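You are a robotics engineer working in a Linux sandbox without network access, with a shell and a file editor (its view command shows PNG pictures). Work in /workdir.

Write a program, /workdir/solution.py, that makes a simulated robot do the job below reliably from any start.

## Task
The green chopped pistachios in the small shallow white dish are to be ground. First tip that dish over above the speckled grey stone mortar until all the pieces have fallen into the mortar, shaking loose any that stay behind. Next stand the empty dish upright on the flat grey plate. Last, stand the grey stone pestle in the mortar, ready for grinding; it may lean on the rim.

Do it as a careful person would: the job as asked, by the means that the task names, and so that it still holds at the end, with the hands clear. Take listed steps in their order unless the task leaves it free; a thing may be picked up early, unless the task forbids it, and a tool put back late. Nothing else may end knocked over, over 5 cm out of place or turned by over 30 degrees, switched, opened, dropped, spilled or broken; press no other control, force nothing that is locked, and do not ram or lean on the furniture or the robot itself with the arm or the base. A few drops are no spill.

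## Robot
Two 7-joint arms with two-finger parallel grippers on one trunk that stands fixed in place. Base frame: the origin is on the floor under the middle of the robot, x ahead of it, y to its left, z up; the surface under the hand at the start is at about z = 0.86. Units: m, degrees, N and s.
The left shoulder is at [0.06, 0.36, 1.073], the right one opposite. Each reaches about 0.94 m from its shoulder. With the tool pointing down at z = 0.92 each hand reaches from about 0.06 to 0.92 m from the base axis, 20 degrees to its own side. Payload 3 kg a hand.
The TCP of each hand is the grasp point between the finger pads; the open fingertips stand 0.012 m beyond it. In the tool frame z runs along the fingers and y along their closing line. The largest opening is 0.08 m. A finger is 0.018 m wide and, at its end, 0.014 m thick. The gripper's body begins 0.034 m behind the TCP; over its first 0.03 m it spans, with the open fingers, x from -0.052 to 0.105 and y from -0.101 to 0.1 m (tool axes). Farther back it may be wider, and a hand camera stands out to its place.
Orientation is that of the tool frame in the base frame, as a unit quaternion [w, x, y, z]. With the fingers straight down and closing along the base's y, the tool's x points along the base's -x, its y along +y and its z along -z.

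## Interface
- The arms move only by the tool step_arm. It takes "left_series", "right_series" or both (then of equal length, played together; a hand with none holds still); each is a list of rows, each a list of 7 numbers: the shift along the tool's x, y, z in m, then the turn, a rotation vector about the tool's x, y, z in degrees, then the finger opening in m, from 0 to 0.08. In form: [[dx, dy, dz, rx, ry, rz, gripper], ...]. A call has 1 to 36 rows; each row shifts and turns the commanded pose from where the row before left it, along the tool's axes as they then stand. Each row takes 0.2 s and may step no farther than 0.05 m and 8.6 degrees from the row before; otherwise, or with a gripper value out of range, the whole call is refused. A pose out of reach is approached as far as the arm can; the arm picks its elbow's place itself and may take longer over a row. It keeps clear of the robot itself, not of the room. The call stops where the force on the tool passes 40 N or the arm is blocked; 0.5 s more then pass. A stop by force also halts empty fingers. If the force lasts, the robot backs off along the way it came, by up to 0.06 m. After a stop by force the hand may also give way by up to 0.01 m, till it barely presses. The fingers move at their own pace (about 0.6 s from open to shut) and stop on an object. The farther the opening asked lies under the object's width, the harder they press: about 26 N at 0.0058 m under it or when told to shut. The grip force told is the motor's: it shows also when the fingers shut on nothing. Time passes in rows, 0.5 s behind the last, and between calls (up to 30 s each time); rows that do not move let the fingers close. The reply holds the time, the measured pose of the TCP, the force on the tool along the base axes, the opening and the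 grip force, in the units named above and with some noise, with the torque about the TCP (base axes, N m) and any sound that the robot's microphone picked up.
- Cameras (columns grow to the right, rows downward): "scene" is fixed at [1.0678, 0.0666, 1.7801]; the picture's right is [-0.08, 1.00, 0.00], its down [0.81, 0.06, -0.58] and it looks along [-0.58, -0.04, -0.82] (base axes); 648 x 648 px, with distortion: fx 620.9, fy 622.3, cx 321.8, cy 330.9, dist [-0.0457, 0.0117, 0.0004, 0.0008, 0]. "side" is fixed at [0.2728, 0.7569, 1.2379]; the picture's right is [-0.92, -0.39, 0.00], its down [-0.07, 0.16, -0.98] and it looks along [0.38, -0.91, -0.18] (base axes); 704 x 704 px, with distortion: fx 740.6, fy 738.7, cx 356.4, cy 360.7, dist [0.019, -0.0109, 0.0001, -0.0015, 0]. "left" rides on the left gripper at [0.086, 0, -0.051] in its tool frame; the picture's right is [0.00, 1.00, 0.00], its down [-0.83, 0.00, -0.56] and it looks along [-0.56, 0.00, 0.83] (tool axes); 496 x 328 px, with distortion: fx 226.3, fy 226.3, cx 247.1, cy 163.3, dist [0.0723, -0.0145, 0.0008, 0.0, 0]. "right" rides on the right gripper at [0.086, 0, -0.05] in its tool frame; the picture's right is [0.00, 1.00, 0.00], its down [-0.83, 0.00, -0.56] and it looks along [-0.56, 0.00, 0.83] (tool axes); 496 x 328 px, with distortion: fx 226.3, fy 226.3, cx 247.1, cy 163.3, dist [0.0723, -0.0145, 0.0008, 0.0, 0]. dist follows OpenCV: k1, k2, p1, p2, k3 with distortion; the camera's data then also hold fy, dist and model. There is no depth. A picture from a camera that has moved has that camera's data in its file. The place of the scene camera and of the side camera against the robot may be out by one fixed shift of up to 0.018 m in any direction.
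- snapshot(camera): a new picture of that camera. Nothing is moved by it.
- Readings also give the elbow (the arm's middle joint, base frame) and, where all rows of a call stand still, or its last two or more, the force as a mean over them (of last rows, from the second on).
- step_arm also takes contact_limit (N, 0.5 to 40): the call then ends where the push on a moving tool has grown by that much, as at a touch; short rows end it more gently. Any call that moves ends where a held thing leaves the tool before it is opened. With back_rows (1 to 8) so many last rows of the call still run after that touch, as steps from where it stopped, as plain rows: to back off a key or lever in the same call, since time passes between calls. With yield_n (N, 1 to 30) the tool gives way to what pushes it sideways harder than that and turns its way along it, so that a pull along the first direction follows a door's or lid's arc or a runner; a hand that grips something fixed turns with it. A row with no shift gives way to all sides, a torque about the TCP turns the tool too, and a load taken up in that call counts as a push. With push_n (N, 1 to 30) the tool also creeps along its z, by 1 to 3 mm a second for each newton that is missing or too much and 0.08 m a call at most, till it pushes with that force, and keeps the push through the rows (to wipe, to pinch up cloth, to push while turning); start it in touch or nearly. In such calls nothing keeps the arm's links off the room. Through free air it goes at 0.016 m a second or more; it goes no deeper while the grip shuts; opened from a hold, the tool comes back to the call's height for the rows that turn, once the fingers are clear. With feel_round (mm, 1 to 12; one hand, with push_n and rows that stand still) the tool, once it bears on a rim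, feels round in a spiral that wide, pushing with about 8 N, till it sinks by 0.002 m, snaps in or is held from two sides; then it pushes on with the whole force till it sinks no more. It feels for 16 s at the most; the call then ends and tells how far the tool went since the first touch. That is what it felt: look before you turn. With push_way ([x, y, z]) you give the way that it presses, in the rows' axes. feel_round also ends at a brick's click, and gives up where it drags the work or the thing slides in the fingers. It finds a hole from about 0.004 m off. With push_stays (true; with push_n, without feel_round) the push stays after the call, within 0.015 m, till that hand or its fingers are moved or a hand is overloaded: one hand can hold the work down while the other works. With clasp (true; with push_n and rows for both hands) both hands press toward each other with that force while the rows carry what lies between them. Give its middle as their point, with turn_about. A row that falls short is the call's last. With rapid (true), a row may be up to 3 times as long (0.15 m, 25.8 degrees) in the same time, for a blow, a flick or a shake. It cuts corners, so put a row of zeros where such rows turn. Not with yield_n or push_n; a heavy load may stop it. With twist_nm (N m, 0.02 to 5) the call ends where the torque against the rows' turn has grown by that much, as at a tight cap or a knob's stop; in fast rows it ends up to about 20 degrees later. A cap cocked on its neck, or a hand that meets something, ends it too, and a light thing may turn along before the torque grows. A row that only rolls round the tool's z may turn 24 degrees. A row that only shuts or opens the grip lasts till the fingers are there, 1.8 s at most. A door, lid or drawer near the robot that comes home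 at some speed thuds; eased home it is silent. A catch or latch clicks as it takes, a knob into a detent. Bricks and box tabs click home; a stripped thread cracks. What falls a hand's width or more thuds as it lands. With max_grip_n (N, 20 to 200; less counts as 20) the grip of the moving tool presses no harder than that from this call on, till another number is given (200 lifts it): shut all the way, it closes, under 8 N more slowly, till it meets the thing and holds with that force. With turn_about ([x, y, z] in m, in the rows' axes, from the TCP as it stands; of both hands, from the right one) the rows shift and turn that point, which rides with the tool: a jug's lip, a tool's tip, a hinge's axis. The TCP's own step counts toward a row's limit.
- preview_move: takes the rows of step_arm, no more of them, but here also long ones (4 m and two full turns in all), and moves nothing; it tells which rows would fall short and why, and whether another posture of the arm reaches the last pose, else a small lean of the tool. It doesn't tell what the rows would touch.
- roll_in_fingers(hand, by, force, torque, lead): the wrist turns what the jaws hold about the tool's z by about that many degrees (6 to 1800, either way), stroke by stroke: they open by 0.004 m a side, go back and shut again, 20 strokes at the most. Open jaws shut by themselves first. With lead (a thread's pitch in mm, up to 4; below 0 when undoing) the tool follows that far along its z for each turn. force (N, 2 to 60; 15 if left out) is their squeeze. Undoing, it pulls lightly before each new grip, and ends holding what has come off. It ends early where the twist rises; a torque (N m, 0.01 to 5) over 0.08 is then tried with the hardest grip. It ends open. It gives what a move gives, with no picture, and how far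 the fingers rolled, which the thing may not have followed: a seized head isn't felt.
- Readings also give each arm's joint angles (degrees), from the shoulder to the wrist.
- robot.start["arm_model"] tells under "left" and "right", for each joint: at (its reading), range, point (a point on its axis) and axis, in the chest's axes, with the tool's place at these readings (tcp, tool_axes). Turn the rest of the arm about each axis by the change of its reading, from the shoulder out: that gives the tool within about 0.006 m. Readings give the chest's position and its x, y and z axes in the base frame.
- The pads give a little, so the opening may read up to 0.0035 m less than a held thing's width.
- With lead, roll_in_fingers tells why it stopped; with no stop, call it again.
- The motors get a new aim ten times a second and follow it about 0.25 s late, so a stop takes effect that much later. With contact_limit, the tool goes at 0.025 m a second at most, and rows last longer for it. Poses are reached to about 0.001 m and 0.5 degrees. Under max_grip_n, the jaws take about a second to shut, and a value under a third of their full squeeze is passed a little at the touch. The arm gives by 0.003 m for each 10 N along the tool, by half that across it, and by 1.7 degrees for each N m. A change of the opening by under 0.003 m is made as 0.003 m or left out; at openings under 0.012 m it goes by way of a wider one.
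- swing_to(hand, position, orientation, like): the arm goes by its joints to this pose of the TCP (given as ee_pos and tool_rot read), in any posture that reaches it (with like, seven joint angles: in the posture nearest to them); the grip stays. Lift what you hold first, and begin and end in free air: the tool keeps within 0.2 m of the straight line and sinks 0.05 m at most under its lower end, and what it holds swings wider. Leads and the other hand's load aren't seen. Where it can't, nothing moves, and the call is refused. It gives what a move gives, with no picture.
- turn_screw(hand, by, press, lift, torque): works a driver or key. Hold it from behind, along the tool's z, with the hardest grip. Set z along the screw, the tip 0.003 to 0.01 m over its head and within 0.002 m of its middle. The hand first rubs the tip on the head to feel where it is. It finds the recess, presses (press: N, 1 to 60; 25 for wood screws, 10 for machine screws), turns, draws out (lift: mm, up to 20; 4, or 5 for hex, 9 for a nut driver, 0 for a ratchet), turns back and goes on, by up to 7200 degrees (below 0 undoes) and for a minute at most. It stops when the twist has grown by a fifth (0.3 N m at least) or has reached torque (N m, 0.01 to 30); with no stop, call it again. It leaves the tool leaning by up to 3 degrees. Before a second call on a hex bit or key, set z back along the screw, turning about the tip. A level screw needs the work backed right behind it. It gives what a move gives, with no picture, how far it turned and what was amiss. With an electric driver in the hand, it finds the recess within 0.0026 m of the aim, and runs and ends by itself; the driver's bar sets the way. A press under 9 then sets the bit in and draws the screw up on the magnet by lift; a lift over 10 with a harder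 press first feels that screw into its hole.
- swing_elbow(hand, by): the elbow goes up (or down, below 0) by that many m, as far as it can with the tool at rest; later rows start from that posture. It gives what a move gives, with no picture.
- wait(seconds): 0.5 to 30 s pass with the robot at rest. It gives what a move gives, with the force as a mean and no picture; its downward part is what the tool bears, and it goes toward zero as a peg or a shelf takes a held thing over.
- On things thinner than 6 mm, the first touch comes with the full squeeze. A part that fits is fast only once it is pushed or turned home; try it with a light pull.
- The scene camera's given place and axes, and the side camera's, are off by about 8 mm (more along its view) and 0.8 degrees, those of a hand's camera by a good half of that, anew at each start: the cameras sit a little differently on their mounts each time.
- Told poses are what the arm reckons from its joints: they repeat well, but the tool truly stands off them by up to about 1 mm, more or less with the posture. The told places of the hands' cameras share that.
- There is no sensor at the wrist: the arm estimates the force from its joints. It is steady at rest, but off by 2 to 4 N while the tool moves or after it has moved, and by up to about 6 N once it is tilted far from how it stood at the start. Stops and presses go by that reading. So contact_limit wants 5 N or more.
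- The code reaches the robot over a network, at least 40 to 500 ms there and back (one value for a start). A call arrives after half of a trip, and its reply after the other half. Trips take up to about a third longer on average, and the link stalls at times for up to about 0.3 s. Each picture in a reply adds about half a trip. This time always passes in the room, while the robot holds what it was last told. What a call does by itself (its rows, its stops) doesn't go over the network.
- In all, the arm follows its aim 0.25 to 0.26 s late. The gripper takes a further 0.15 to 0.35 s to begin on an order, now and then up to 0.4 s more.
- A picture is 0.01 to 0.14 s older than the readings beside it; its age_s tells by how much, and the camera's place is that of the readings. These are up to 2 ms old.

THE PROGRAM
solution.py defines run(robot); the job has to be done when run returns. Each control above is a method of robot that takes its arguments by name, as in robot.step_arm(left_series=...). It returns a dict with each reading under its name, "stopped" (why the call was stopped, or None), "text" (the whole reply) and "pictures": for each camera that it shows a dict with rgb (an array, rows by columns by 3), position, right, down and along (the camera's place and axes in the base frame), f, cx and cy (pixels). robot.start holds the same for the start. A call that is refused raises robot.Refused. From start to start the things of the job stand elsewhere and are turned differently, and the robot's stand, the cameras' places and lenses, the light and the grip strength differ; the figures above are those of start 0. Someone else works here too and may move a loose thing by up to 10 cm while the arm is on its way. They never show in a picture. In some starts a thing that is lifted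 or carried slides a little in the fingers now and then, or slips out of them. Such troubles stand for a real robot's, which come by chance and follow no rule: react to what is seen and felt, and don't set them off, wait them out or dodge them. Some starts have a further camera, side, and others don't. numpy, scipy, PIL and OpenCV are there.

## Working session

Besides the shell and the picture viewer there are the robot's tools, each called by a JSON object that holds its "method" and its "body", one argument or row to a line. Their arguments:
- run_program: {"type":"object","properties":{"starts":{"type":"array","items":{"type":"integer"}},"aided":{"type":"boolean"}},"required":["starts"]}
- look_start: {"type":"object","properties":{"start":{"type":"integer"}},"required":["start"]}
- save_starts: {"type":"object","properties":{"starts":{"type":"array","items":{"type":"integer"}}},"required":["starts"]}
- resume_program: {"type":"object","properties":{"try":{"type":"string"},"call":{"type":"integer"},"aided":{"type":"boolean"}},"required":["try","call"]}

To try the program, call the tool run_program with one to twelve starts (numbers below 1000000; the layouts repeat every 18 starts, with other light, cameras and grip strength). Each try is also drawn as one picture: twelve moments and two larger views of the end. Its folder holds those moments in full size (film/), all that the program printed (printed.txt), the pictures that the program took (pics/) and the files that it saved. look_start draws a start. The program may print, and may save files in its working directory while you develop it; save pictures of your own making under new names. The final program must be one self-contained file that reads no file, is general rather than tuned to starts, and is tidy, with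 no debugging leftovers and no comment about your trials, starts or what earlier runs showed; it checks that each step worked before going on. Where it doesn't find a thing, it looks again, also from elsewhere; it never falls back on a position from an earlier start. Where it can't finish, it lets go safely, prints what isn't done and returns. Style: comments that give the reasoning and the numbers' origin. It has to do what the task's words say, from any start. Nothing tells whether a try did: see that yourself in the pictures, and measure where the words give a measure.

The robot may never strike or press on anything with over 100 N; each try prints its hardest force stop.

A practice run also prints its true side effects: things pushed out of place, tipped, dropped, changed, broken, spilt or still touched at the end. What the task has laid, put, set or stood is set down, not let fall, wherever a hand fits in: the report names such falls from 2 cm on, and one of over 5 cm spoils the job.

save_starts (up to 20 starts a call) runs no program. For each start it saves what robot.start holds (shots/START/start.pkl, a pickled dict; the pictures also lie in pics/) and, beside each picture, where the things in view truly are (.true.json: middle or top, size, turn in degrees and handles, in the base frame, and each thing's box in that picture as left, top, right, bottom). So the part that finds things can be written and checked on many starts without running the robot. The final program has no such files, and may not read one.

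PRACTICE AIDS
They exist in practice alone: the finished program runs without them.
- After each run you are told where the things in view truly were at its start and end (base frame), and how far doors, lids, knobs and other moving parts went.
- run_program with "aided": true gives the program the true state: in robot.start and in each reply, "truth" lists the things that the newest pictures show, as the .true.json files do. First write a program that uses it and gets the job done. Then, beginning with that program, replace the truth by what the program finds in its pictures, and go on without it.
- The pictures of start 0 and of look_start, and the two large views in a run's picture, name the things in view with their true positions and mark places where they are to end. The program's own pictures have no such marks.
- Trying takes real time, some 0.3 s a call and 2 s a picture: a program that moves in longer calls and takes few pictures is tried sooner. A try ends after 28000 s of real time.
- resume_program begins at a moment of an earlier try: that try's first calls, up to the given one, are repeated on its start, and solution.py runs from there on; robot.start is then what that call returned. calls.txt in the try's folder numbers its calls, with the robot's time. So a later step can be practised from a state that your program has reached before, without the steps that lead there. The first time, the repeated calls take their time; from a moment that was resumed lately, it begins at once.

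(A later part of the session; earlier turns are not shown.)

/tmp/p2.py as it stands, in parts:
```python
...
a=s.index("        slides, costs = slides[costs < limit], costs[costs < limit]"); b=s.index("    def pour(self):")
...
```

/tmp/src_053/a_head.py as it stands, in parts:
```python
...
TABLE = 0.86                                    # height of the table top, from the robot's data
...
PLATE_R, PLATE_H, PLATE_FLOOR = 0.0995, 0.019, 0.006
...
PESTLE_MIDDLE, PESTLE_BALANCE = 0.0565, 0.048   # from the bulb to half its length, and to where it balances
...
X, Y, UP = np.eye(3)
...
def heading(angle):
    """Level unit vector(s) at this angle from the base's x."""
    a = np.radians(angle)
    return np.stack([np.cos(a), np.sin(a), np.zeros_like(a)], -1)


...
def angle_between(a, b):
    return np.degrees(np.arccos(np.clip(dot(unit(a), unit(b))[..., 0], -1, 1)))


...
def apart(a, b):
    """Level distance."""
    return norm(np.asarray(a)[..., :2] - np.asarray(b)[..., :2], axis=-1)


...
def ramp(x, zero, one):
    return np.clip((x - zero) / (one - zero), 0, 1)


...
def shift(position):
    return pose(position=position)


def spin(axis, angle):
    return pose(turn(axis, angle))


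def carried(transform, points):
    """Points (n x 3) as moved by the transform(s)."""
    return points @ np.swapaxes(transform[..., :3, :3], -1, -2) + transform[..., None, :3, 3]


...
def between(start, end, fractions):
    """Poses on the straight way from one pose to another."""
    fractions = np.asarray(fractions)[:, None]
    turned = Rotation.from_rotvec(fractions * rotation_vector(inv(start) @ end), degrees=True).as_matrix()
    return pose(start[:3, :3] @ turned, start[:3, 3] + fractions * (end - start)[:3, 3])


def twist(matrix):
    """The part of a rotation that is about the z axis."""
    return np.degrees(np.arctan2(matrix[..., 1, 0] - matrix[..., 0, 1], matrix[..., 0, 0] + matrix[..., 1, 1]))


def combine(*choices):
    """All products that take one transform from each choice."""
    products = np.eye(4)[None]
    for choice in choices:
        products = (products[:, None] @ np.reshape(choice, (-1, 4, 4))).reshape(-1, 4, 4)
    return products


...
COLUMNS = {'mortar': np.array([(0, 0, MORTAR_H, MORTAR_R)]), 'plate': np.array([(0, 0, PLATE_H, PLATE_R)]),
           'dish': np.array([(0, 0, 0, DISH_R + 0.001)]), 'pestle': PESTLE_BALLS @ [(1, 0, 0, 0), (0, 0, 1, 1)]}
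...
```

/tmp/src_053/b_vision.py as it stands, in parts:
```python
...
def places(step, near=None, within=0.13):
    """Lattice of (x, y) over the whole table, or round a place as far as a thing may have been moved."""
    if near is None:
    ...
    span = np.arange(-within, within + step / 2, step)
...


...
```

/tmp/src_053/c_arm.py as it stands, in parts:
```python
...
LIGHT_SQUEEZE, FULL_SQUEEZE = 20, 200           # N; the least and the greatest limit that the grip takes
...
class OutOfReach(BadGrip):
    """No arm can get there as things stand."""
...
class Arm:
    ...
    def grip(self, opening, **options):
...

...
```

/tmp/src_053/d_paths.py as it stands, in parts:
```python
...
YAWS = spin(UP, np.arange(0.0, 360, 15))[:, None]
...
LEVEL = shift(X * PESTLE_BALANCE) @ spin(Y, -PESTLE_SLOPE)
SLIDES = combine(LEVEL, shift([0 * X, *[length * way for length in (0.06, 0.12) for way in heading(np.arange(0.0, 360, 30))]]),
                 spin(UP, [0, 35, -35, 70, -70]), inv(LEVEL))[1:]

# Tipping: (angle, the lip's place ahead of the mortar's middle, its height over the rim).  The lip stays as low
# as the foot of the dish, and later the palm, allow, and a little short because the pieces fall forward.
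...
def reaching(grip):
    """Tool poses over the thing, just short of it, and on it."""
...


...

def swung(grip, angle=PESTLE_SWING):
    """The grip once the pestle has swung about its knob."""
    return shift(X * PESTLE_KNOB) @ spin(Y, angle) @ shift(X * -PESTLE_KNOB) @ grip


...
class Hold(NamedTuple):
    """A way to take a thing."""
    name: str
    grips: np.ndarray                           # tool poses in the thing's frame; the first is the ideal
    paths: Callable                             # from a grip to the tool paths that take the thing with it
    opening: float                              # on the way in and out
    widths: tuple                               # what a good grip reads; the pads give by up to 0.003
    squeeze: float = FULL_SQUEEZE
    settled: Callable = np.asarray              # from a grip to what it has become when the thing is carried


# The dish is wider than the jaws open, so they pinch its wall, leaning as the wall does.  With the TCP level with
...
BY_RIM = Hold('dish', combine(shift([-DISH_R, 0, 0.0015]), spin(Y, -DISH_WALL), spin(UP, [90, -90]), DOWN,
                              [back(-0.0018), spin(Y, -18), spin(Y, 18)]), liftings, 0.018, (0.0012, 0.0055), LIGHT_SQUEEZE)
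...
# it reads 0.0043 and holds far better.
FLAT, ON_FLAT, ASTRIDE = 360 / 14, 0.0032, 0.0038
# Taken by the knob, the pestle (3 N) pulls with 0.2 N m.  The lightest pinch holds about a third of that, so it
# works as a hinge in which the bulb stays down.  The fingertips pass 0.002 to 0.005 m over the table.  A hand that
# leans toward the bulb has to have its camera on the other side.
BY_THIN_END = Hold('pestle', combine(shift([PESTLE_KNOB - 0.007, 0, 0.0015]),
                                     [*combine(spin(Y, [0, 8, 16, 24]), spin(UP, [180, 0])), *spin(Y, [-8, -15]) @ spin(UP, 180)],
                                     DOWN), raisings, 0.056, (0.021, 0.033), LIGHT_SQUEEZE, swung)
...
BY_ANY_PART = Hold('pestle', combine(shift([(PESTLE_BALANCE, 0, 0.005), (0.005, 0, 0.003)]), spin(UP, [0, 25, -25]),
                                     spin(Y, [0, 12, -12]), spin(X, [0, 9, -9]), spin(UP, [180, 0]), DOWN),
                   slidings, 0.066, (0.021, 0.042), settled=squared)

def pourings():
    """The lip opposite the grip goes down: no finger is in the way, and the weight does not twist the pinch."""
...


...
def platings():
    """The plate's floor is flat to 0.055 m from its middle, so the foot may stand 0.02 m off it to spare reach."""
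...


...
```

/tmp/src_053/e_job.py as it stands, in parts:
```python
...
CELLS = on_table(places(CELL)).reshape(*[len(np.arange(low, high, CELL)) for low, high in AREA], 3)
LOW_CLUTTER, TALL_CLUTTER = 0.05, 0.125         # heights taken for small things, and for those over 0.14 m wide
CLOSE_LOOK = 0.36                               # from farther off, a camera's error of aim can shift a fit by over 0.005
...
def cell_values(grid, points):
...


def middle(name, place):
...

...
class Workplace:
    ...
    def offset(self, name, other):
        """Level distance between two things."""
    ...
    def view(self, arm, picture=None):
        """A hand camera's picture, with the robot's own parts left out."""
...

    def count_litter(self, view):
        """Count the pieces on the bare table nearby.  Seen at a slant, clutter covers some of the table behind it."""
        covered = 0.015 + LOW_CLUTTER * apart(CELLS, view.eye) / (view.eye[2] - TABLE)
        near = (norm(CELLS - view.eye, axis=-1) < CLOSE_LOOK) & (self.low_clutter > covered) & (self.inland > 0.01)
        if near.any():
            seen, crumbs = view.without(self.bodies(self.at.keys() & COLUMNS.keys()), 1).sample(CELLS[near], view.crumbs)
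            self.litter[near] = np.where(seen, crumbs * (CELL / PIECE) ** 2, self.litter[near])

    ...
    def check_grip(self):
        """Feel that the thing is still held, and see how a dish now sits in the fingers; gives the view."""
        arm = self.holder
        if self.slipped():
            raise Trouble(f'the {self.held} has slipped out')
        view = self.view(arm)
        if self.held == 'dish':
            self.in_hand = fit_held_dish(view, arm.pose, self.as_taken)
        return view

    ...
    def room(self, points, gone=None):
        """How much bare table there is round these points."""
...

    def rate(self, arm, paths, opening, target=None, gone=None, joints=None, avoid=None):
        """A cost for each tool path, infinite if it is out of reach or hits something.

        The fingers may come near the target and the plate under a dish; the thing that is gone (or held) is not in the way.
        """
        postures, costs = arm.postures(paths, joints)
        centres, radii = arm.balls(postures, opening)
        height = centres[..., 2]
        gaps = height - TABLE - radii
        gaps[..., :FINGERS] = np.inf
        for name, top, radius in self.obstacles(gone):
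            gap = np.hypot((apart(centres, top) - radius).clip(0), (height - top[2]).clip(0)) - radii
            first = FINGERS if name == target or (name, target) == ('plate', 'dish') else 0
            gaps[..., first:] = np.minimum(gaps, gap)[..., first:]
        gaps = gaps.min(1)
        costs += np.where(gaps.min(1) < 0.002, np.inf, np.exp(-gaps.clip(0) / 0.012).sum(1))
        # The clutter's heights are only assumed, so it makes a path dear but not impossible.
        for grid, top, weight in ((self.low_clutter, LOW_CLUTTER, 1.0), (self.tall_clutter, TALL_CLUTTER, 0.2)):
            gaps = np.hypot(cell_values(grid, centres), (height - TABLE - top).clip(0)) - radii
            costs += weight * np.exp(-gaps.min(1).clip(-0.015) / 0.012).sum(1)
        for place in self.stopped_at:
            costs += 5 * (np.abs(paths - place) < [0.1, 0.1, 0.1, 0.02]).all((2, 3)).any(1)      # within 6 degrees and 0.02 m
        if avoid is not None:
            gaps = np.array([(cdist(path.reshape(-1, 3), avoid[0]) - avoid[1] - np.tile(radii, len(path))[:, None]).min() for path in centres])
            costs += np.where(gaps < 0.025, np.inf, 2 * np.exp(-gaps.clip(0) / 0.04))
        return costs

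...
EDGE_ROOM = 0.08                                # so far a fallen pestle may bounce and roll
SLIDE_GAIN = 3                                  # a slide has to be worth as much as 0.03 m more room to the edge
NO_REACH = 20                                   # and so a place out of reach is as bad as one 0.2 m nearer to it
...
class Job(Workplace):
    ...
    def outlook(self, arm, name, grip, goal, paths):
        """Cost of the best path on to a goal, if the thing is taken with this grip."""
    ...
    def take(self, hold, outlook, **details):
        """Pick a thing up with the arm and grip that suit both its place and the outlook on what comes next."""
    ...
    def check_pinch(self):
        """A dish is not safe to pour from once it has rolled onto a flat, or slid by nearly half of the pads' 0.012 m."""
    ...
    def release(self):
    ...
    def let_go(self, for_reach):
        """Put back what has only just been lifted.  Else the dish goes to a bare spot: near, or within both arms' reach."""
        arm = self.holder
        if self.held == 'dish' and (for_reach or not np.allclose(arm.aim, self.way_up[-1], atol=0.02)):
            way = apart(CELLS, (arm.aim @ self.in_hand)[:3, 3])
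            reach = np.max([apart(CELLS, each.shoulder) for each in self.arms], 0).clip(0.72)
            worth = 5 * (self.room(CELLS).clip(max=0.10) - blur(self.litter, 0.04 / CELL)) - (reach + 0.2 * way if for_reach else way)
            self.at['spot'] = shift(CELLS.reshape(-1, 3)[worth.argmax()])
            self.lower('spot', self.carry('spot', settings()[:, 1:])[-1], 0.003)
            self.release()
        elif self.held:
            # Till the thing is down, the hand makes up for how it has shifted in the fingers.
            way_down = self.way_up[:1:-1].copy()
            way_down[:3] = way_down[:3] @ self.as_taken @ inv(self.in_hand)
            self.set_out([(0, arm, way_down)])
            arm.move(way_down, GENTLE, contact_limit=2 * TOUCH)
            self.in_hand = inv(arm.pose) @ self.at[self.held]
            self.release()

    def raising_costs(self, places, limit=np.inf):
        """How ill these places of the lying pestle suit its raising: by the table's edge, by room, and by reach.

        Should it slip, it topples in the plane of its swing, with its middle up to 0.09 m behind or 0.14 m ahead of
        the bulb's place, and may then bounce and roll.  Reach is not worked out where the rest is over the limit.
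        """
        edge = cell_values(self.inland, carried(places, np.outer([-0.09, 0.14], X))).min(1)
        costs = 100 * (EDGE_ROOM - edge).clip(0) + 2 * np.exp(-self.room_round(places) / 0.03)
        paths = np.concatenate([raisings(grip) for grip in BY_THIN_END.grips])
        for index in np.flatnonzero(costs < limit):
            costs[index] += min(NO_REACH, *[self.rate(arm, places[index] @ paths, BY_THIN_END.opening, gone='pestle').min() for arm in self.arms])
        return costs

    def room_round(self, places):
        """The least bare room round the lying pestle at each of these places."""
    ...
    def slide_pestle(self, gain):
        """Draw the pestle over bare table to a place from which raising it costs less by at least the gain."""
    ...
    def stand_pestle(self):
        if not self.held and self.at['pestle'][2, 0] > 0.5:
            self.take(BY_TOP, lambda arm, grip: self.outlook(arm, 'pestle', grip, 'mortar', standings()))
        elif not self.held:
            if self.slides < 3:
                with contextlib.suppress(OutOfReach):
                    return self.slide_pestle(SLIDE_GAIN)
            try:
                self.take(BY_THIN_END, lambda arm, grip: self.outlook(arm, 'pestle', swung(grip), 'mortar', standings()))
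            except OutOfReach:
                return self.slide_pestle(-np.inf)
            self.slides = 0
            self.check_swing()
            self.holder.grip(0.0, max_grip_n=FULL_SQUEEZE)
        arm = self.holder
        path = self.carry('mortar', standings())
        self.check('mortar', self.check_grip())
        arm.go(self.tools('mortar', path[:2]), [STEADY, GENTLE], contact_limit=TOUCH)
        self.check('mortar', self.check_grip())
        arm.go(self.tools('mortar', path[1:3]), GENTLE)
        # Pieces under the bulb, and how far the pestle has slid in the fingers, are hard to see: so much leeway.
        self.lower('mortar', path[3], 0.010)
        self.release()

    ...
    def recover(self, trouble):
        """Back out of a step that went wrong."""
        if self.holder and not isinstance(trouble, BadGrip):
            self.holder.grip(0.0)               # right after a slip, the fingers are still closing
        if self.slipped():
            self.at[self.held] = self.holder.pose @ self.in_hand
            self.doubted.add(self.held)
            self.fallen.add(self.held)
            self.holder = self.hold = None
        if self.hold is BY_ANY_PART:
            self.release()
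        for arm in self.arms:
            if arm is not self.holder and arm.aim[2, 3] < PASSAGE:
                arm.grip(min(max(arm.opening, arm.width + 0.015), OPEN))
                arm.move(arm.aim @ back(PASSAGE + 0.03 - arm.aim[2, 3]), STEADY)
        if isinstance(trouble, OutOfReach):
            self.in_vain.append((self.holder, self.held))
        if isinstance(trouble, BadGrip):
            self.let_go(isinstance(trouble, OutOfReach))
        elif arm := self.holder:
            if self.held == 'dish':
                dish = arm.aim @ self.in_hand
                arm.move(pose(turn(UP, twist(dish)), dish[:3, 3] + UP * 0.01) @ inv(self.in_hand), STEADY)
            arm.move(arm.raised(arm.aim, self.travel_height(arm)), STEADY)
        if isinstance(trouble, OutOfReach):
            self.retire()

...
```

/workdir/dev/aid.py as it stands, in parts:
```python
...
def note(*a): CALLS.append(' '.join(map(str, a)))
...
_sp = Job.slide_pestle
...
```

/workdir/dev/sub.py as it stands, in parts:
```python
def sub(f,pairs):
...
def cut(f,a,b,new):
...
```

View /workdir/pics/a.png

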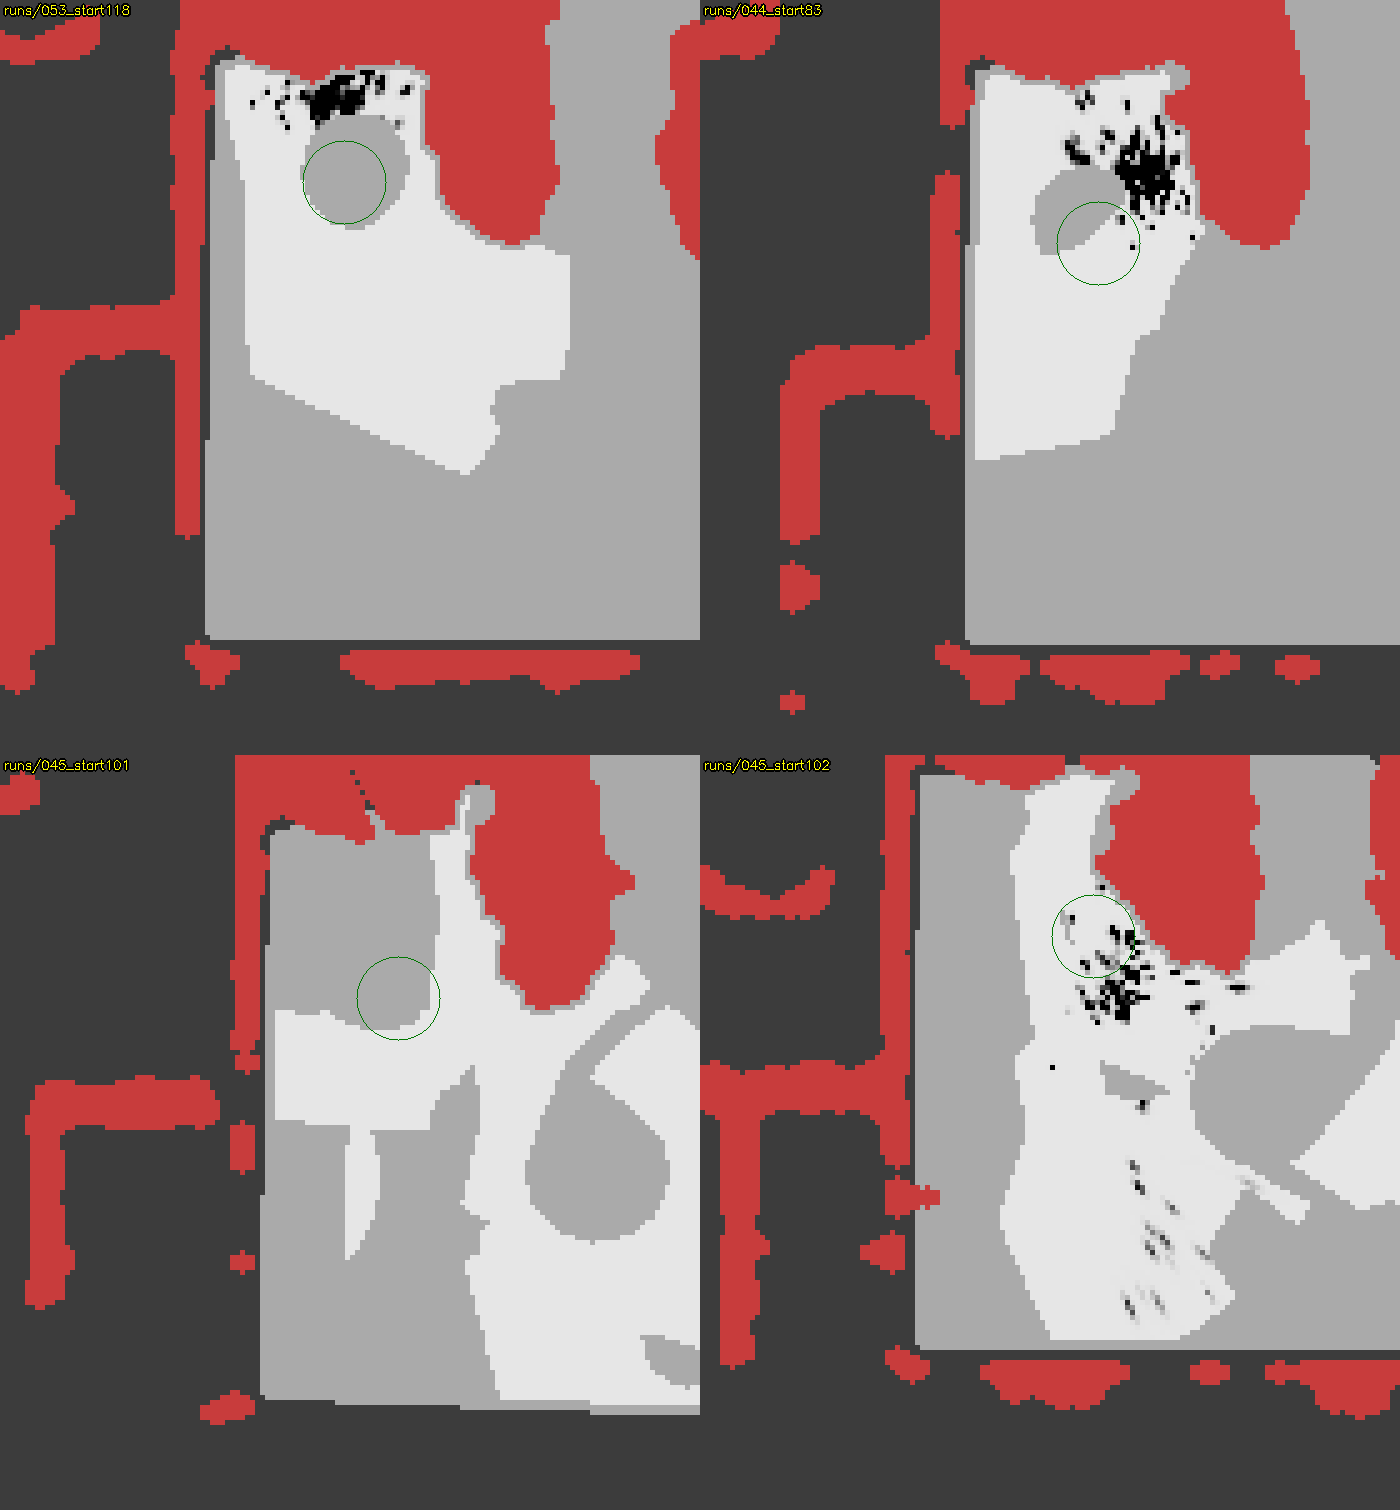

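```bash
cd /workdir; cat src/a_head.py; grep -n "def find_dish" -A32 src/b_vision.py; cat dev/sub.py; cat build.sh; grep -n "slide_pestle\|raising_costs\|room_round\|SLIDES" dev/aid.py dev/*.py | cut -c1-150 | head
```

```text
"""Tip the pistachios into the mortar, stand the dish on the plate, stand the pestle in the mortar.

The things are found by fitting their known shapes to the pictures.  Every move is chosen among many
candidates by a model of the arm, and every step is checked by sight or touch before the next begins.
Lengths are in m, angles in degrees, places in the base frame unless said otherwise.
"""
import contextlib
import copy
import itertools
from functools import cached_property
from typing import Callable, NamedTuple

import cv2
import numpy as np
from numpy.linalg import inv, norm
from scipy import ndimage
from scipy.spatial.distance import cdist
from scipy.spatial.transform import Rotation

# ---------------------------------------------------------------- the things, as measured in pictures

TABLE = 0.86                                    # height of the table top, from the robot's data
AREA = ((0.35, 1.10), (-0.62, 0.62))            # x and y range of the table top that the hands reach
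DISH_R, DISH_H = 0.0413, 0.0295                 # crest of the dish's rim: radius, height over its foot
DISH_RINGS = np.array([(0.0420, 0.0), (0.0425, -0.001), (0.0405, -0.0095), (0.0355, -0.0185), (0.025, -0.0295)])
DISH_WALL = 16                                  # the upper wall leans outward by this much
MORTAR_R, MORTAR_H, MORTAR_BORE = 0.065, 0.090, 0.049
MORTAR_FLOOR = 0.024                            # inner floor over the table
MORTAR_RINGS = np.array([(0.064, 0.0875), (0.065, 0.078), (0.0632, 0.058), (0.0557, 0.036), (0.041, 0.002)])
PLATE_R, PLATE_H, PLATE_FLOOR = 0.0995, 0.019, 0.006
# The pestle is 0.151 long.  As a chain of balls: (distance from the middle of its bulb, radius).
PESTLE_BALLS = np.array([(0.000, 0.0190), (0.009, 0.0193), (0.021, 0.0180), (0.033, 0.0160), (0.045, 0.0143),
                         (0.057, 0.0135), (0.069, 0.0135), (0.081, 0.0138), (0.093, 0.0142), (0.105, 0.0146),
                         (0.118, 0.0143)])
BULB = 0.0195                                   # height of the bulb's middle over what it rests on
PESTLE_MIDDLE, PESTLE_BALANCE = 0.0565, 0.048   # from the bulb to half its length, and to where it balances
PESTLE_KNOB = 0.122                             # from the bulb to the thickest place of the thin end
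PESTLE_SLOPE = 2.4                              # a lying pestle's axis dips so much toward the thin end

PIECE = 0.0037                                  # a piece of pistachio is so wide

PAD = (0.009, 0.0108, -0.0042, 0.0095)          # a dark finger pad: half width, z of its tip and back, thickness

X, Y, UP = np.eye(3)


# ---------------------------------------------------------------- geometry

def unit(v):
    return v / np.maximum(norm(v, axis=-1, keepdims=True), 1e-9)


def dot(a, b):
    return np.sum(a * b, axis=-1, keepdims=True)


def heading(angle):
    """Level unit vector(s) at this angle from the base's x."""
    a = np.radians(angle)
    return np.stack([np.cos(a), np.sin(a), np.zeros_like(a)], -1)


def bearing(v):
    return np.degrees(np.arctan2(v[..., 1], v[..., 0]))


def turn(axis, angle):
    """Rotation matrix (or matrices) about an axis, by Rodrigues' formula."""
    cross = np.cross(np.eye(3), unit(np.asarray(axis, float))[..., None, :])
    angle = np.radians(angle)[..., None, None]
    return np.eye(3) + np.sin(angle) * cross + (1 - np.cos(angle)) * (cross @ cross)


def angle_between(a, b):
    return np.degrees(np.arccos(np.clip(dot(unit(a), unit(b))[..., 0], -1, 1)))


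def on_table(xy, height=0.0):
    xy = np.asarray(xy, float)[..., :2]
    return np.concatenate([xy, np.full(xy.shape[:-1] + (1,), TABLE + height)], -1)


def apart(a, b):
    """Level distance."""
    return norm(np.asarray(a)[..., :2] - np.asarray(b)[..., :2], axis=-1)


def lattice(*axes):
    return np.stack(np.meshgrid(*axes, indexing='ij'), -1).reshape(-1, len(axes))


def ramp(x, zero, one):
    return np.clip((x - zero) / (one - zero), 0, 1)


def pose(rotation=np.eye(3), position=(0.0, 0.0, 0.0)):
    """4 x 4 transform(s); the arguments broadcast."""
    matrix = np.zeros(np.broadcast_shapes(np.shape(rotation)[:-2], np.shape(position)[:-1]) + (4, 4))
    matrix[..., :3, :3], matrix[..., :3, 3], matrix[..., 3, 3] = rotation, position, 1
    return matrix


def shift(position):
    return pose(position=position)


def spin(axis, angle):
    return pose(turn(axis, angle))


def carried(transform, points):
    """Points (n x 3) as moved by the transform(s)."""
    return points @ np.swapaxes(transform[..., :3, :3], -1, -2) + transform[..., None, :3, 3]


def rotation_vector(matrix):
    return Rotation.from_matrix(matrix[..., :3, :3]).as_rotvec(degrees=True)


def between(start, end, fractions):
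    """Poses on the straight way from one pose to another."""
    fractions = np.asarray(fractions)[:, None]
    turned = Rotation.from_rotvec(fractions * rotation_vector(inv(start) @ end), degrees=True).as_matrix()
    return pose(start[:3, :3] @ turned, start[:3, 3] + fractions * (end - start)[:3, 3])


def twist(matrix):
    """The part of a rotation that is about the z axis."""
    return np.degrees(np.arctan2(matrix[..., 1, 0] - matrix[..., 0, 1], matrix[..., 0, 0] + matrix[..., 1, 1]))


def combine(*choices):
    """All products that take one transform from each choice."""
    products = np.eye(4)[None]
    for choice in choices:
        products = (products[:, None] @ np.reshape(choice, (-1, 4, 4))).reshape(-1, 4, 4)
    return products


# Each thing has a frame.  Mortar and plate: at the middle of the foot.  Dish: at the middle of the rim, with x
# away from the grip.  Pestle: in the bulb, with x along the shaft.  At rest they lie so over their spot:
RESTING = {'mortar': pose(), 'plate': pose(), 'dish': shift(UP * DISH_H),
           'pestle': shift([-PESTLE_MIDDLE, 0, BULB]) @ spin(Y, PESTLE_SLOPE)}
# Upright cylinders that enclose them: (x, y, z of the top, radius).
COLUMNS = {'mortar': np.array([(0, 0, MORTAR_H, MORTAR_R)]), 'plate': np.array([(0, 0, PLATE_H, PLATE_R)]),
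           'dish': np.array([(0, 0, 0, DISH_R + 0.001)]), 'pestle': PESTLE_BALLS @ [(1, 0, 0, 0), (0, 0, 1, 1)]}
DEPTHS = {'mortar': MORTAR_H, 'plate': PLATE_H, 'dish': DISH_H, 'pestle': 2 * BULB}


def hull(name, place):
    """Points round a thing's columns, whose hull covers it."""
    tops, radii = COLUMNS[name][:, :3], COLUMNS[name][:, 3]
    rings = (tops[:, None] + heading(np.arange(0.0, 360, 30)) * (radii[:, None, None] + 0.006)).reshape(-1, 3)
    return carried(place, np.concatenate([rings + UP * 0.004, rings - UP * (DEPTHS[name] + 0.004)]))


def leaning(lean):
    """The pestle in the mortar's frame: bulb on the floor, and shaft so far off plumb against the edge of the bore."""
    angle = np.radians(lean)
    height = MORTAR_FLOOR + BULB
    offset = MORTAR_BORE - (MORTAR_H - height) * np.tan(angle) - PESTLE_BALLS[:, 1].min() / np.cos(angle)
    return pose(turn(Y, np.subtract(lean, 90)), np.multiply.outer(offset, X) + UP * height)
349:def find_dish(view, near, filled, base):
350-    """The upright dish, standing so high over the table.  While it is sure to be filled, that tells it from the bowls."""
351-    def heap(xy, _):
352-        seen, green = view.sample(on_table(xy, base + 0.011)[:, None] + 0.026 * SCATTER, view.green)
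353-        seen_round, grey = view.sample(on_table(xy, base + DISH_H)[:, None] + heading(np.arange(0.0, 360, 20)) * 0.046, view.grey)
354-        return view.share(green, seen) * view.share(grey, seen_round)
355-
356-    def rim(xy, coarse):
357-        """A line that is brighter than both the shaded inner wall and what lies outside."""
358-        centres = on_table(xy, base + DISH_H)
359-        points, normals = circle(view, centres, UP, DISH_R - 0.0006, 48)
360-        seen, inner, outer = across(view, points, normals, 0.002 * coarse + 0.0025 + view.pixel(points), view.light)
361-        _, crest, grey = view.sample(points, view.light, view.grey)
362-        line = view.share((np.tanh((crest - inner) / 0.05) + np.tanh((crest - outer) / 0.05)) / 2 * grey, seen)
363-        if filled:
364-            return line
365-        seen, inside, grey, green = view.sample(centres[:, None] + 0.033 * SCATTER, view.light, view.grey, view.green)
366-        white = ramp(np.abs(inside - np.median(crest, 1, keepdims=True)), 0.45, 0.3) * grey
367-        return line * view.share(np.maximum(white, green), seen)
368-
369-    if not filled:
370-        xy, line = search(rim, places(0.003, near), (0.001, 0.001), 3, spacing=0.006)
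371-        return shift(on_table(xy, base + DISH_H)), line / 0.38
372-    xy, green = search(heap, places(0.01, near), (0.005, 0.005), 2)
373-    xy, line = search(rim, places(0.002, xy, 0.024), (0.001, 0.001), 3, spacing=0.006)
374-    return shift(on_table(xy, base + DISH_H)), min(green / 0.4, line / 0.3)
375-
376-
377-def fit_held_dish(view, tool, as_taken):
378-    """The dish's pose in the tool frame: it may have slid along or across the pads, or tilted about the pinch."""
379-    def poses(fits):
380-        return shift(fits[:, :2] @ [X, UP]) @ spin(Y, fits[:, 2]) @ as_taken
381-
def sub(f,pairs):
    s=open(f).read()
    for a,b in pairs:
        assert s.count(a)==1,(f,a,s.count(a))
        s=s.replace(a,b)
    open(f,'w').write(s)
def cut(f,a,b,new):
    s=open(f).read(); i=s.index(a); j=s.index(b,i); open(f,'w').write(s[:i]+new+s[j:])
#!/bin/bash
# build.sh final | log | truth
cd /workdir; cat src/*.py > solution.py
[ "$1" = log ] && sed "s/USE_TRUTH_FLAG/False/; s/DROP_FLAG/${DROP:-0}/g; s/SPILL_FLAG/${SPILL:-0}/g" dev/aid.py >> solution.py
[ "$1" = truth ] && sed "s/USE_TRUTH_FLAG/True/; s/DROP_FLAG/${DROP:-0}/g; s/SPILL_FLAG/${SPILL:-0}/g" dev/aid.py >> solution.py
python3 -c "import ast;ast.parse(open('solution.py').read())"; wc -l solution.py
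dev/aid.py:126:_sp = Job.slide_pestle
dev/aid.py:127:def slide_pestle(self, gain):
dev/aid.py:128:    a = self.at['pestle']; c0 = self.raising_costs(a[None])[0]; edge = lambda p: cell_values(self.inland, carried(p, np.outer([-0.09, 0
dev/aid.py:131:    b = self.at['pestle']; note(f'slide gain {gain}: cost {c0:.1f} -> {self.raising_costs(b[None])[0]:.1f} edge {edge(a):.3f} -> {edge(
dev/aid.py:132:Job.slide_pestle = slide_pestle
dev/aid.py:126:_sp = Job.slide_pestle
dev/aid.py:127:def slide_pestle(self, gain):
dev/aid.py:128:    a = self.at['pestle']; c0 = self.raising_costs(a[None])[0]; edge = lambda p: cell_values(self.inland, carried(p, np.outer([-0.09, 0
dev/aid.py:131:    b = self.at['pestle']; note(f'slide gain {gain}: cost {c0:.1f} -> {self.raising_costs(b[None])[0]:.1f} edge {edge(a):.3f} -> {edge(
dev/aid.py:132:Job.slide_pestle = slide_pestle
```

```bash
cd /workdir; cp -r src /tmp/src_054pre; sed -n 120,135p dev/aid.py | cut -c1-260; python - <<'E'
exec(open('dev/sub.py').read())
sub('src/d_paths.py',[
("""                 spin(UP, [0, 35, -35, 70, -70]), inv(LEVEL))[1:]
""","""                 spin(UP, [0, 35, -35, 70, -70]), inv(LEVEL))[1:]
DRAGS = shift([length * way for length in (0.06, 0.12, 0.18) for way in heading(np.arange(0.0, 360, 30))])      # and the dish
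"""),
("""def swung(grip,""","""def draggings(grip, slides):
    return np.array([[*reaching(grip), *between(grip, end, [0.5, 1])] for end in slides @ grip])


def swung(grip,"""),
("""    settled: Callable = np.asarray              # from a grip to what it has become when the thing is carried
""","""    settled: Callable = np.asarray              # from a grip to what it has become when the thing is carried
    slides: np.ndarray = None                   # the moves to choose from, if it is only to be drawn over the table
"""),
("""FLAT, ON_FLAT, ASTRIDE = 360 / 14, 0.0032, 0.0038
""","""FLAT, ON_FLAT, ASTRIDE = 360 / 14, 0.0032, 0.0038
# To draw the dish over the table, any pinch on its near half will do, even with a piece or the bend in it.
BY_NEAR_SIDE = Hold('dish', combine(spin(UP, [0, 30, -30, 60, -60, 90, -90]), BY_RIM.grips), draggings, BY_RIM.opening,
                    (0.0012, 0.012), LIGHT_SQUEEZE, slides=DRAGS)
"""),
("slidings, 0.066, (0.021, 0.042), settled=squared)","slidings, 0.066, (0.021, 0.042), settled=squared, slides=SLIDES)"),
])
cut('src/e_job.py',"    def count_litter(self, view):","        if near.any():",'''    def count_litter(self, view):
        """Count the pieces on the bare table nearby, wherever the line of sight passes clear of the clutter."""
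        rays = (view.eye - CELLS) * LOW_CLUTTER / (view.eye[2] - TABLE)
        clear = np.min([cell_values(self.low_clutter, CELLS + share * rays) for share in np.linspace(0, 1, 4)], 0) > 0.015
        near = clear & (norm(CELLS - view.eye, axis=-1) < CLOSE_LOOK) & (self.inland > 0.01)
''')
cut('src/e_job.py',"    def raising_costs(self","        arm = self.holder\n        self.check_grip()\n        self.check_pinch()",'''    def spill_risks(self, places):
        """For the dish at these places, lifted by each side: the cost of how much of a spill could not be gathered.

        Should the pinch give and catch again, pieces fly over the far lip and land 0.06 to 0.12 m from the middle.
        Upright fingers reach the table to 0.79 m from a shoulder, leaning ones to 0.85 m.
        """
        spots = carried(places[:, None] @ YAWS[:, 0], np.concatenate([way * heading(np.arange(-30.0, 31, 15)) for way in (0.065, 0.09, 0.115)]))
        return 10 * np.maximum(ramp(self.reach(spots), 0.79, 0.85), ramp(self.room(spots, 'dish'), 0.035, 0.005)).mean(-1)

    def fall_risks(self, places):
        """For the pestle, raised at these places: the cost of too little room to the table's edge, and round it.

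        Should it slip, it topples in the plane of its swing, with its middle up to 0.09 m behind or 0.14 m ahead of
        the bulb's place, and may then bounce and roll.
        """
        edge = cell_values(self.inland, carried(places, np.outer([-0.09, 0.14], X))).min(1)
        return (100 * (EDGE_ROOM - edge).clip(0) + 2 * np.exp(-self.room_round('pestle', places) / 0.03))[:, None]

    def taking_costs(self, hold, places, limit=np.inf):
        """How ill these places suit the taking of a thing.  Reach is not worked out where the risk alone is over the limit."""
        risks = self.spill_risks(places) if hold is BY_RIM else self.fall_risks(places)
        costs = risks.min(1)
        paths = np.concatenate([hold.paths(grip) for grip in hold.grips])
        for index in np.flatnonzero(costs < limit):
            rated = np.array([self.rate(arm, places[index] @ paths, hold.opening, gone=hold.name) for arm in self.arms])
            costs[index] = np.min(risks[index] + rated.reshape(-1, risks.shape[1]).clip(max=NO_REACH))
        return costs

    def slide(self, hold, next_hold, gain):
        """Draw a thing over bare table to a place from which taking it costs less by at least the gain."""
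        name, start = hold.name, self.at[hold.name]
        ways = start @ np.array([between(LEVEL, slide @ LEVEL, [0.25, 0.5, 0.75, 1]) for slide in hold.slides]) @ inv(LEVEL)
        slides = hold.slides[self.room_round(name, ways).min(1) >= min(self.room_round(name, start) - 0.002, 0.015)]
        limit = self.taking_costs(next_hold, start[None])[0] - gain
        costs = self.taking_costs(next_hold, start @ slides, limit)
        # Held by the bulb, the pestle trails its thin end on the table, so it can only be pulled.
        pulling = np.where((angle_between(slides[:, :3, 3], -X) < 35) & (np.abs(twist(slides)) < 1), 1, np.inf)
        order = np.argsort(costs)[:np.sum(costs < limit)]
        for first in range(0, len(order), 20):
            some = order[first:first + 20]
            with contextlib.suppress(OutOfReach):
                self.take(hold, lambda arm, grip: costs[some] + (pulling[some] if name == 'pestle' and grip[0, 3] < PESTLE_BALANCE / 2 else 0),
                          slides=slides[some])
                self.slides += 1
                return self.release()
        raise OutOfReach(f'the {name} cannot be brought to a better place')

    def pour(self):
        if not self.held:
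            if self.slides < 2 and self.offset('dish', 'plate') > PLATE_R:
                with contextlib.suppress(OutOfReach):
                    return self.slide(BY_NEAR_SIDE, BY_RIM, SLIDE_GAIN)
            self.take(BY_RIM, lambda arm, grip: self.spill_risks(self.at['dish'][None])[0] + self.outlook(arm, 'dish', grip, 'mortar', pourings())
                      + min(self.outlook(arm, 'dish', grip, 'plate', platings()), 5))
            self.slides = 0
''')
sub('src/e_job.py',[
("return self.slide_pestle(SLIDE_GAIN)","return self.slide(BY_ANY_PART, BY_THIN_END, SLIDE_GAIN)"),
("return self.slide_pestle(-np.inf)","return self.slide(BY_ANY_PART, BY_THIN_END, -np.inf)"),
("        if self.hold is BY_ANY_PART:\n","        if self.hold and self.hold.slides is not None:\n"),
("""            reach = np.max([apart(CELLS, each.shoulder) for each in self.arms], 0).clip(0.72)
""","""            reach = self.reach(CELLS, np.max).clip(0.72)
"""),
("""    def rate(self, arm, paths,""",'''    def room_round(self, name, places):
        """The least bare room round a thing at each of these places."""
        return np.min(self.room(carried(places, COLUMNS[name][:, :3]), name) - COLUMNS[name][:, 3], -1)

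    def reach(self, points, choice=np.min):
        """How far these points are from the nearer shoulder, or from the farther one."""
        return choice([apart(points, arm.shoulder) for arm in self.arms], 0)

    def rate(self, arm, paths,'''),
])
s=open('dev/aid.py').read(); i=s.index('_sp = Job.slide_pestle'); j=s.index('Job.slide_pestle = slide_pestle')+len('Job.slide_pestle = slide_pestle')
s=s[:i]+'''_sp = Job.slide
def slide(self, hold, nxt, gain):
    n = hold.name; a = self.at[n]; c0 = self.taking_costs(nxt, a[None])[0]
    try: _sp(self, hold, nxt, gain)
    except OutOfReach: note(f'no slide {n}: cost {c0:.1f}'); raise
    b = self.at[n]; note(f'slide {n} gain {gain}: cost {c0:.1f} -> {self.taking_costs(nxt, b[None])[0]:.1f} {a[:2, 3].round(2)} -> {b[:2, 3].round(2)}')
Job.slide = slide'''+s[j:]
open('dev/aid.py','w').write(s)
E
export OMP_NUM_THREADS=1; ./build.sh truth; (python dev/fake.py q 0 1 2 3 4 5 6 7 8 > /tmp/f1.txt 2>&1 & python dev/fake.py q 9 10 11 12 13 14 15 16 17 > /tmp/f2.txt 2>&1; wait); cat /tmp/f1.txt /tmp/f2.txt | grep -v "job is done" | cut -c1-330
```

```text
    try: _run(Proxy(robot))
    finally:
        pickle.dump(LOG, open('log.pkl', 'wb')); open('trace.txt', 'w').write('\n'.join(CALLS) + '\n')
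        if JOB: pickle.dump((JOB[0].low_clutter, JOB[0].tall_clutter, JOB[0].inland), open('maps.pkl', 'wb'))
        if JOB and (JOB[0].pinches or JOB[0].litter.sum() > 1): _print('pinches', JOB[0].pinches, 'litter', round(JOB[0].litter.sum(), 1))
        if 'pestle' in TRUTH: _print('pestle lean', round(np.degrees(np.arccos(np.clip((TRUTH['pestle']['centre'][2] - .9035) / .0565, -1, 1)))), 'radial', round(1000 * apart(TRUTH['pestle']['centre'], TRUTH['mortar']['centre'])))
_sp = Job.slide_pestle
def slide_pestle(self, gain):
    a = self.at['pestle']; c0 = self.raising_costs(a[None])[0]; edge = lambda p: cell_values(self.inland, carried(p, np.outer([-0.09, 0.14], X))).min()
    try: _sp(self, gain)
    except OutOfReach: note(f'no slide: cost {c0:.1f} edge {edge(a):.3f}'); raise
    b = self.at['pestle']; note(f'slide gain {gain}: cost {c0:.1f} -> {self.raising_costs(b[None])[0]:.1f} edge {edge(a):.3f} -> {edge(b):.3f}')
Job.slide_pestle = slide_pestle
1798 solution.py
t=89.6 == 0 cpu 8.2 sim 90 ['no slide dish: cost 3.0', 'slide pestle gain 3: cost 4.7 -> 0.3 [0.72 0.23] -> [0.73 0.24]', 'no slide pestle: cost 0.3']
pestle lean 46 radial 46
t=86.2 == 1 cpu 3.7 sim 86 ['slide dish gain 3: cost 9.6 -> 1.1 [0.9  0.28] -> [0.78 0.28]', 'no slide dish: cost 1.1', 'no slide pestle: cost 0.3']
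pestle lean 46 radial 46
t=104.7 == 2 cpu 9.1 sim 105 ['slide dish gain 3: cost 4.9 -> 0.3 [0.87 0.27] -> [0.82 0.24]', 'no slide dish: cost 0.3', 'slide pestle gain 3: cost 31.7 -> 0.9 [0.63 0.31] -> [0.
pestle lean 46 radial 46
t=91.8 == 3 cpu 5.3 sim 92 ['slide dish gain 3: cost 8.9 -> 0.4 [0.85 0.27] -> [0.67 0.27]', 'no slide dish: cost 0.4', 'no slide pestle: cost 3.3']
pestle lean 46 radial 46
t=86.8 == 4 cpu 7.7 sim 87 ['no slide dish: cost 0.2', 'slide pestle gain 3: cost 24.0 -> 0.8 [0.88 0.3 ] -> [0.83 0.26]', 'no slide pestle: cost 0.8']
pestle lean 46 radial 46
t=74.9 == 5 cpu 2.7 sim 75 ['no slide dish: cost 1.5', 'no slide pestle: cost 3.0']
pestle lean 46 radial 46
t=95.7 == 6 cpu 7.9 sim 96 ['no slide dish: cost 1.9', 'slide pestle gain 3: cost 20.1 -> 0.3 [0.82 0.23] -> [0.73 0.16]', 'no slide pestle: cost 0.3']
pestle lean 46 radial 46
t=91.4 == 7 cpu 6.2 sim 91 ['no slide dish: cost 0.6', 'slide pestle gain 3: cost 27.8 -> 2.1 [0.91 0.35] -> [0.8 0.3]', 'no slide pestle: cost 2.0']
pestle lean 46 radial 46
t=93.3 == 8 cpu 5.1 sim 93 ['no slide dish: cost 0.3', 'slide pestle gain 3: cost 3.8 -> 0.4 [0.64 0.17] -> [0.62 0.15]', 'no slide pestle: cost 0.4']
pestle lean 46 radial 46
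t=94.1 == 9 cpu 5.7 sim 94 ['no slide dish: cost 2.6', 'slide pestle gain 3: cost 16.5 -> 0.4 [0.59 0.39] -> [0.7  0.29]', 'no slide pestle: cost 0.4']
pestle lean 46 radial 46
t=98.7 == 10 cpu 8.1 sim 99 ['slide dish gain 3: cost 10.3 -> 0.4 [0.92 0.28] -> [0.82 0.22]', 'no slide dish: cost 0.4', 'slide pestle gain 3: cost 21.4 -> 0.9 [0.69 0.1 ] -> [0
pestle lean 46 radial 46
t=103.7 == 11 cpu 8.9 sim 104 ['slide dish gain 3: cost 6.4 -> 1.9 [0.86 0.22] -> [0.76 0.28]', 'no slide dish: cost 1.9', 'slide pestle gain 3: cost 20.2 -> 0.6 [0.64 0.19] -> [0.
pestle lean 46 radial 46
t=104.7 == 12 cpu 6.6 sim 105 ['slide dish gain 3: cost 10.4 -> 1.1 [0.92 0.23] -> [0.74 0.23]', 'no slide dish: cost 1.1', 'slide pestle gain 3: cost 7.2 -> 0.6 [0.77 0.32] -> [0.
pestle lean 46 radial 46
t=87.4 == 13 cpu 5.8 sim 87 ['no slide dish: cost 0.2', 'slide pestle gain 3: cost 15.3 -> 1.7 [0.57 0.43] -> [0.66 0.35]', 'no slide pestle: cost 1.7']
pestle lean 46 radial 46
t=75.9 == 14 cpu 2.8 sim 76 ['no slide dish: cost 0.3', 'no slide pestle: cost 0.8']
pestle lean 46 radial 46
t=136.7 == 15 cpu 7.5 sim 137 ['slide dish gain 3: cost 9.5 -> 0.3 [0.91 0.29] -> [0.73 0.29]', 'no slide dish: cost 0.3', 'slide pestle gain 3: cost 16.4 -> 0.7 [0.58 0.43] -> [0.
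t=136.7 t=40.3 there is no way for the hand to its next place.
pestle lean 46 radial 46
t=95.0 == 16 cpu 7.0 sim 95 ['no slide dish: cost 3.2', 'slide pestle gain 3: cost 29.2 -> 2.9 [0.72 0.27] -> [0.72 0.27]', 'no slide pestle: cost 2.9']
pestle lean 46 radial 46
t=94.4 == 17 cpu 6.4 sim 94 ['no slide dish: cost 0.5', 'slide pestle gain 3: cost 21.4 -> 0.4 [0.73 0.3 ] -> [0.72 0.19]', 'no slide pestle: cost 0.4']
pestle lean 46 radial 46
```

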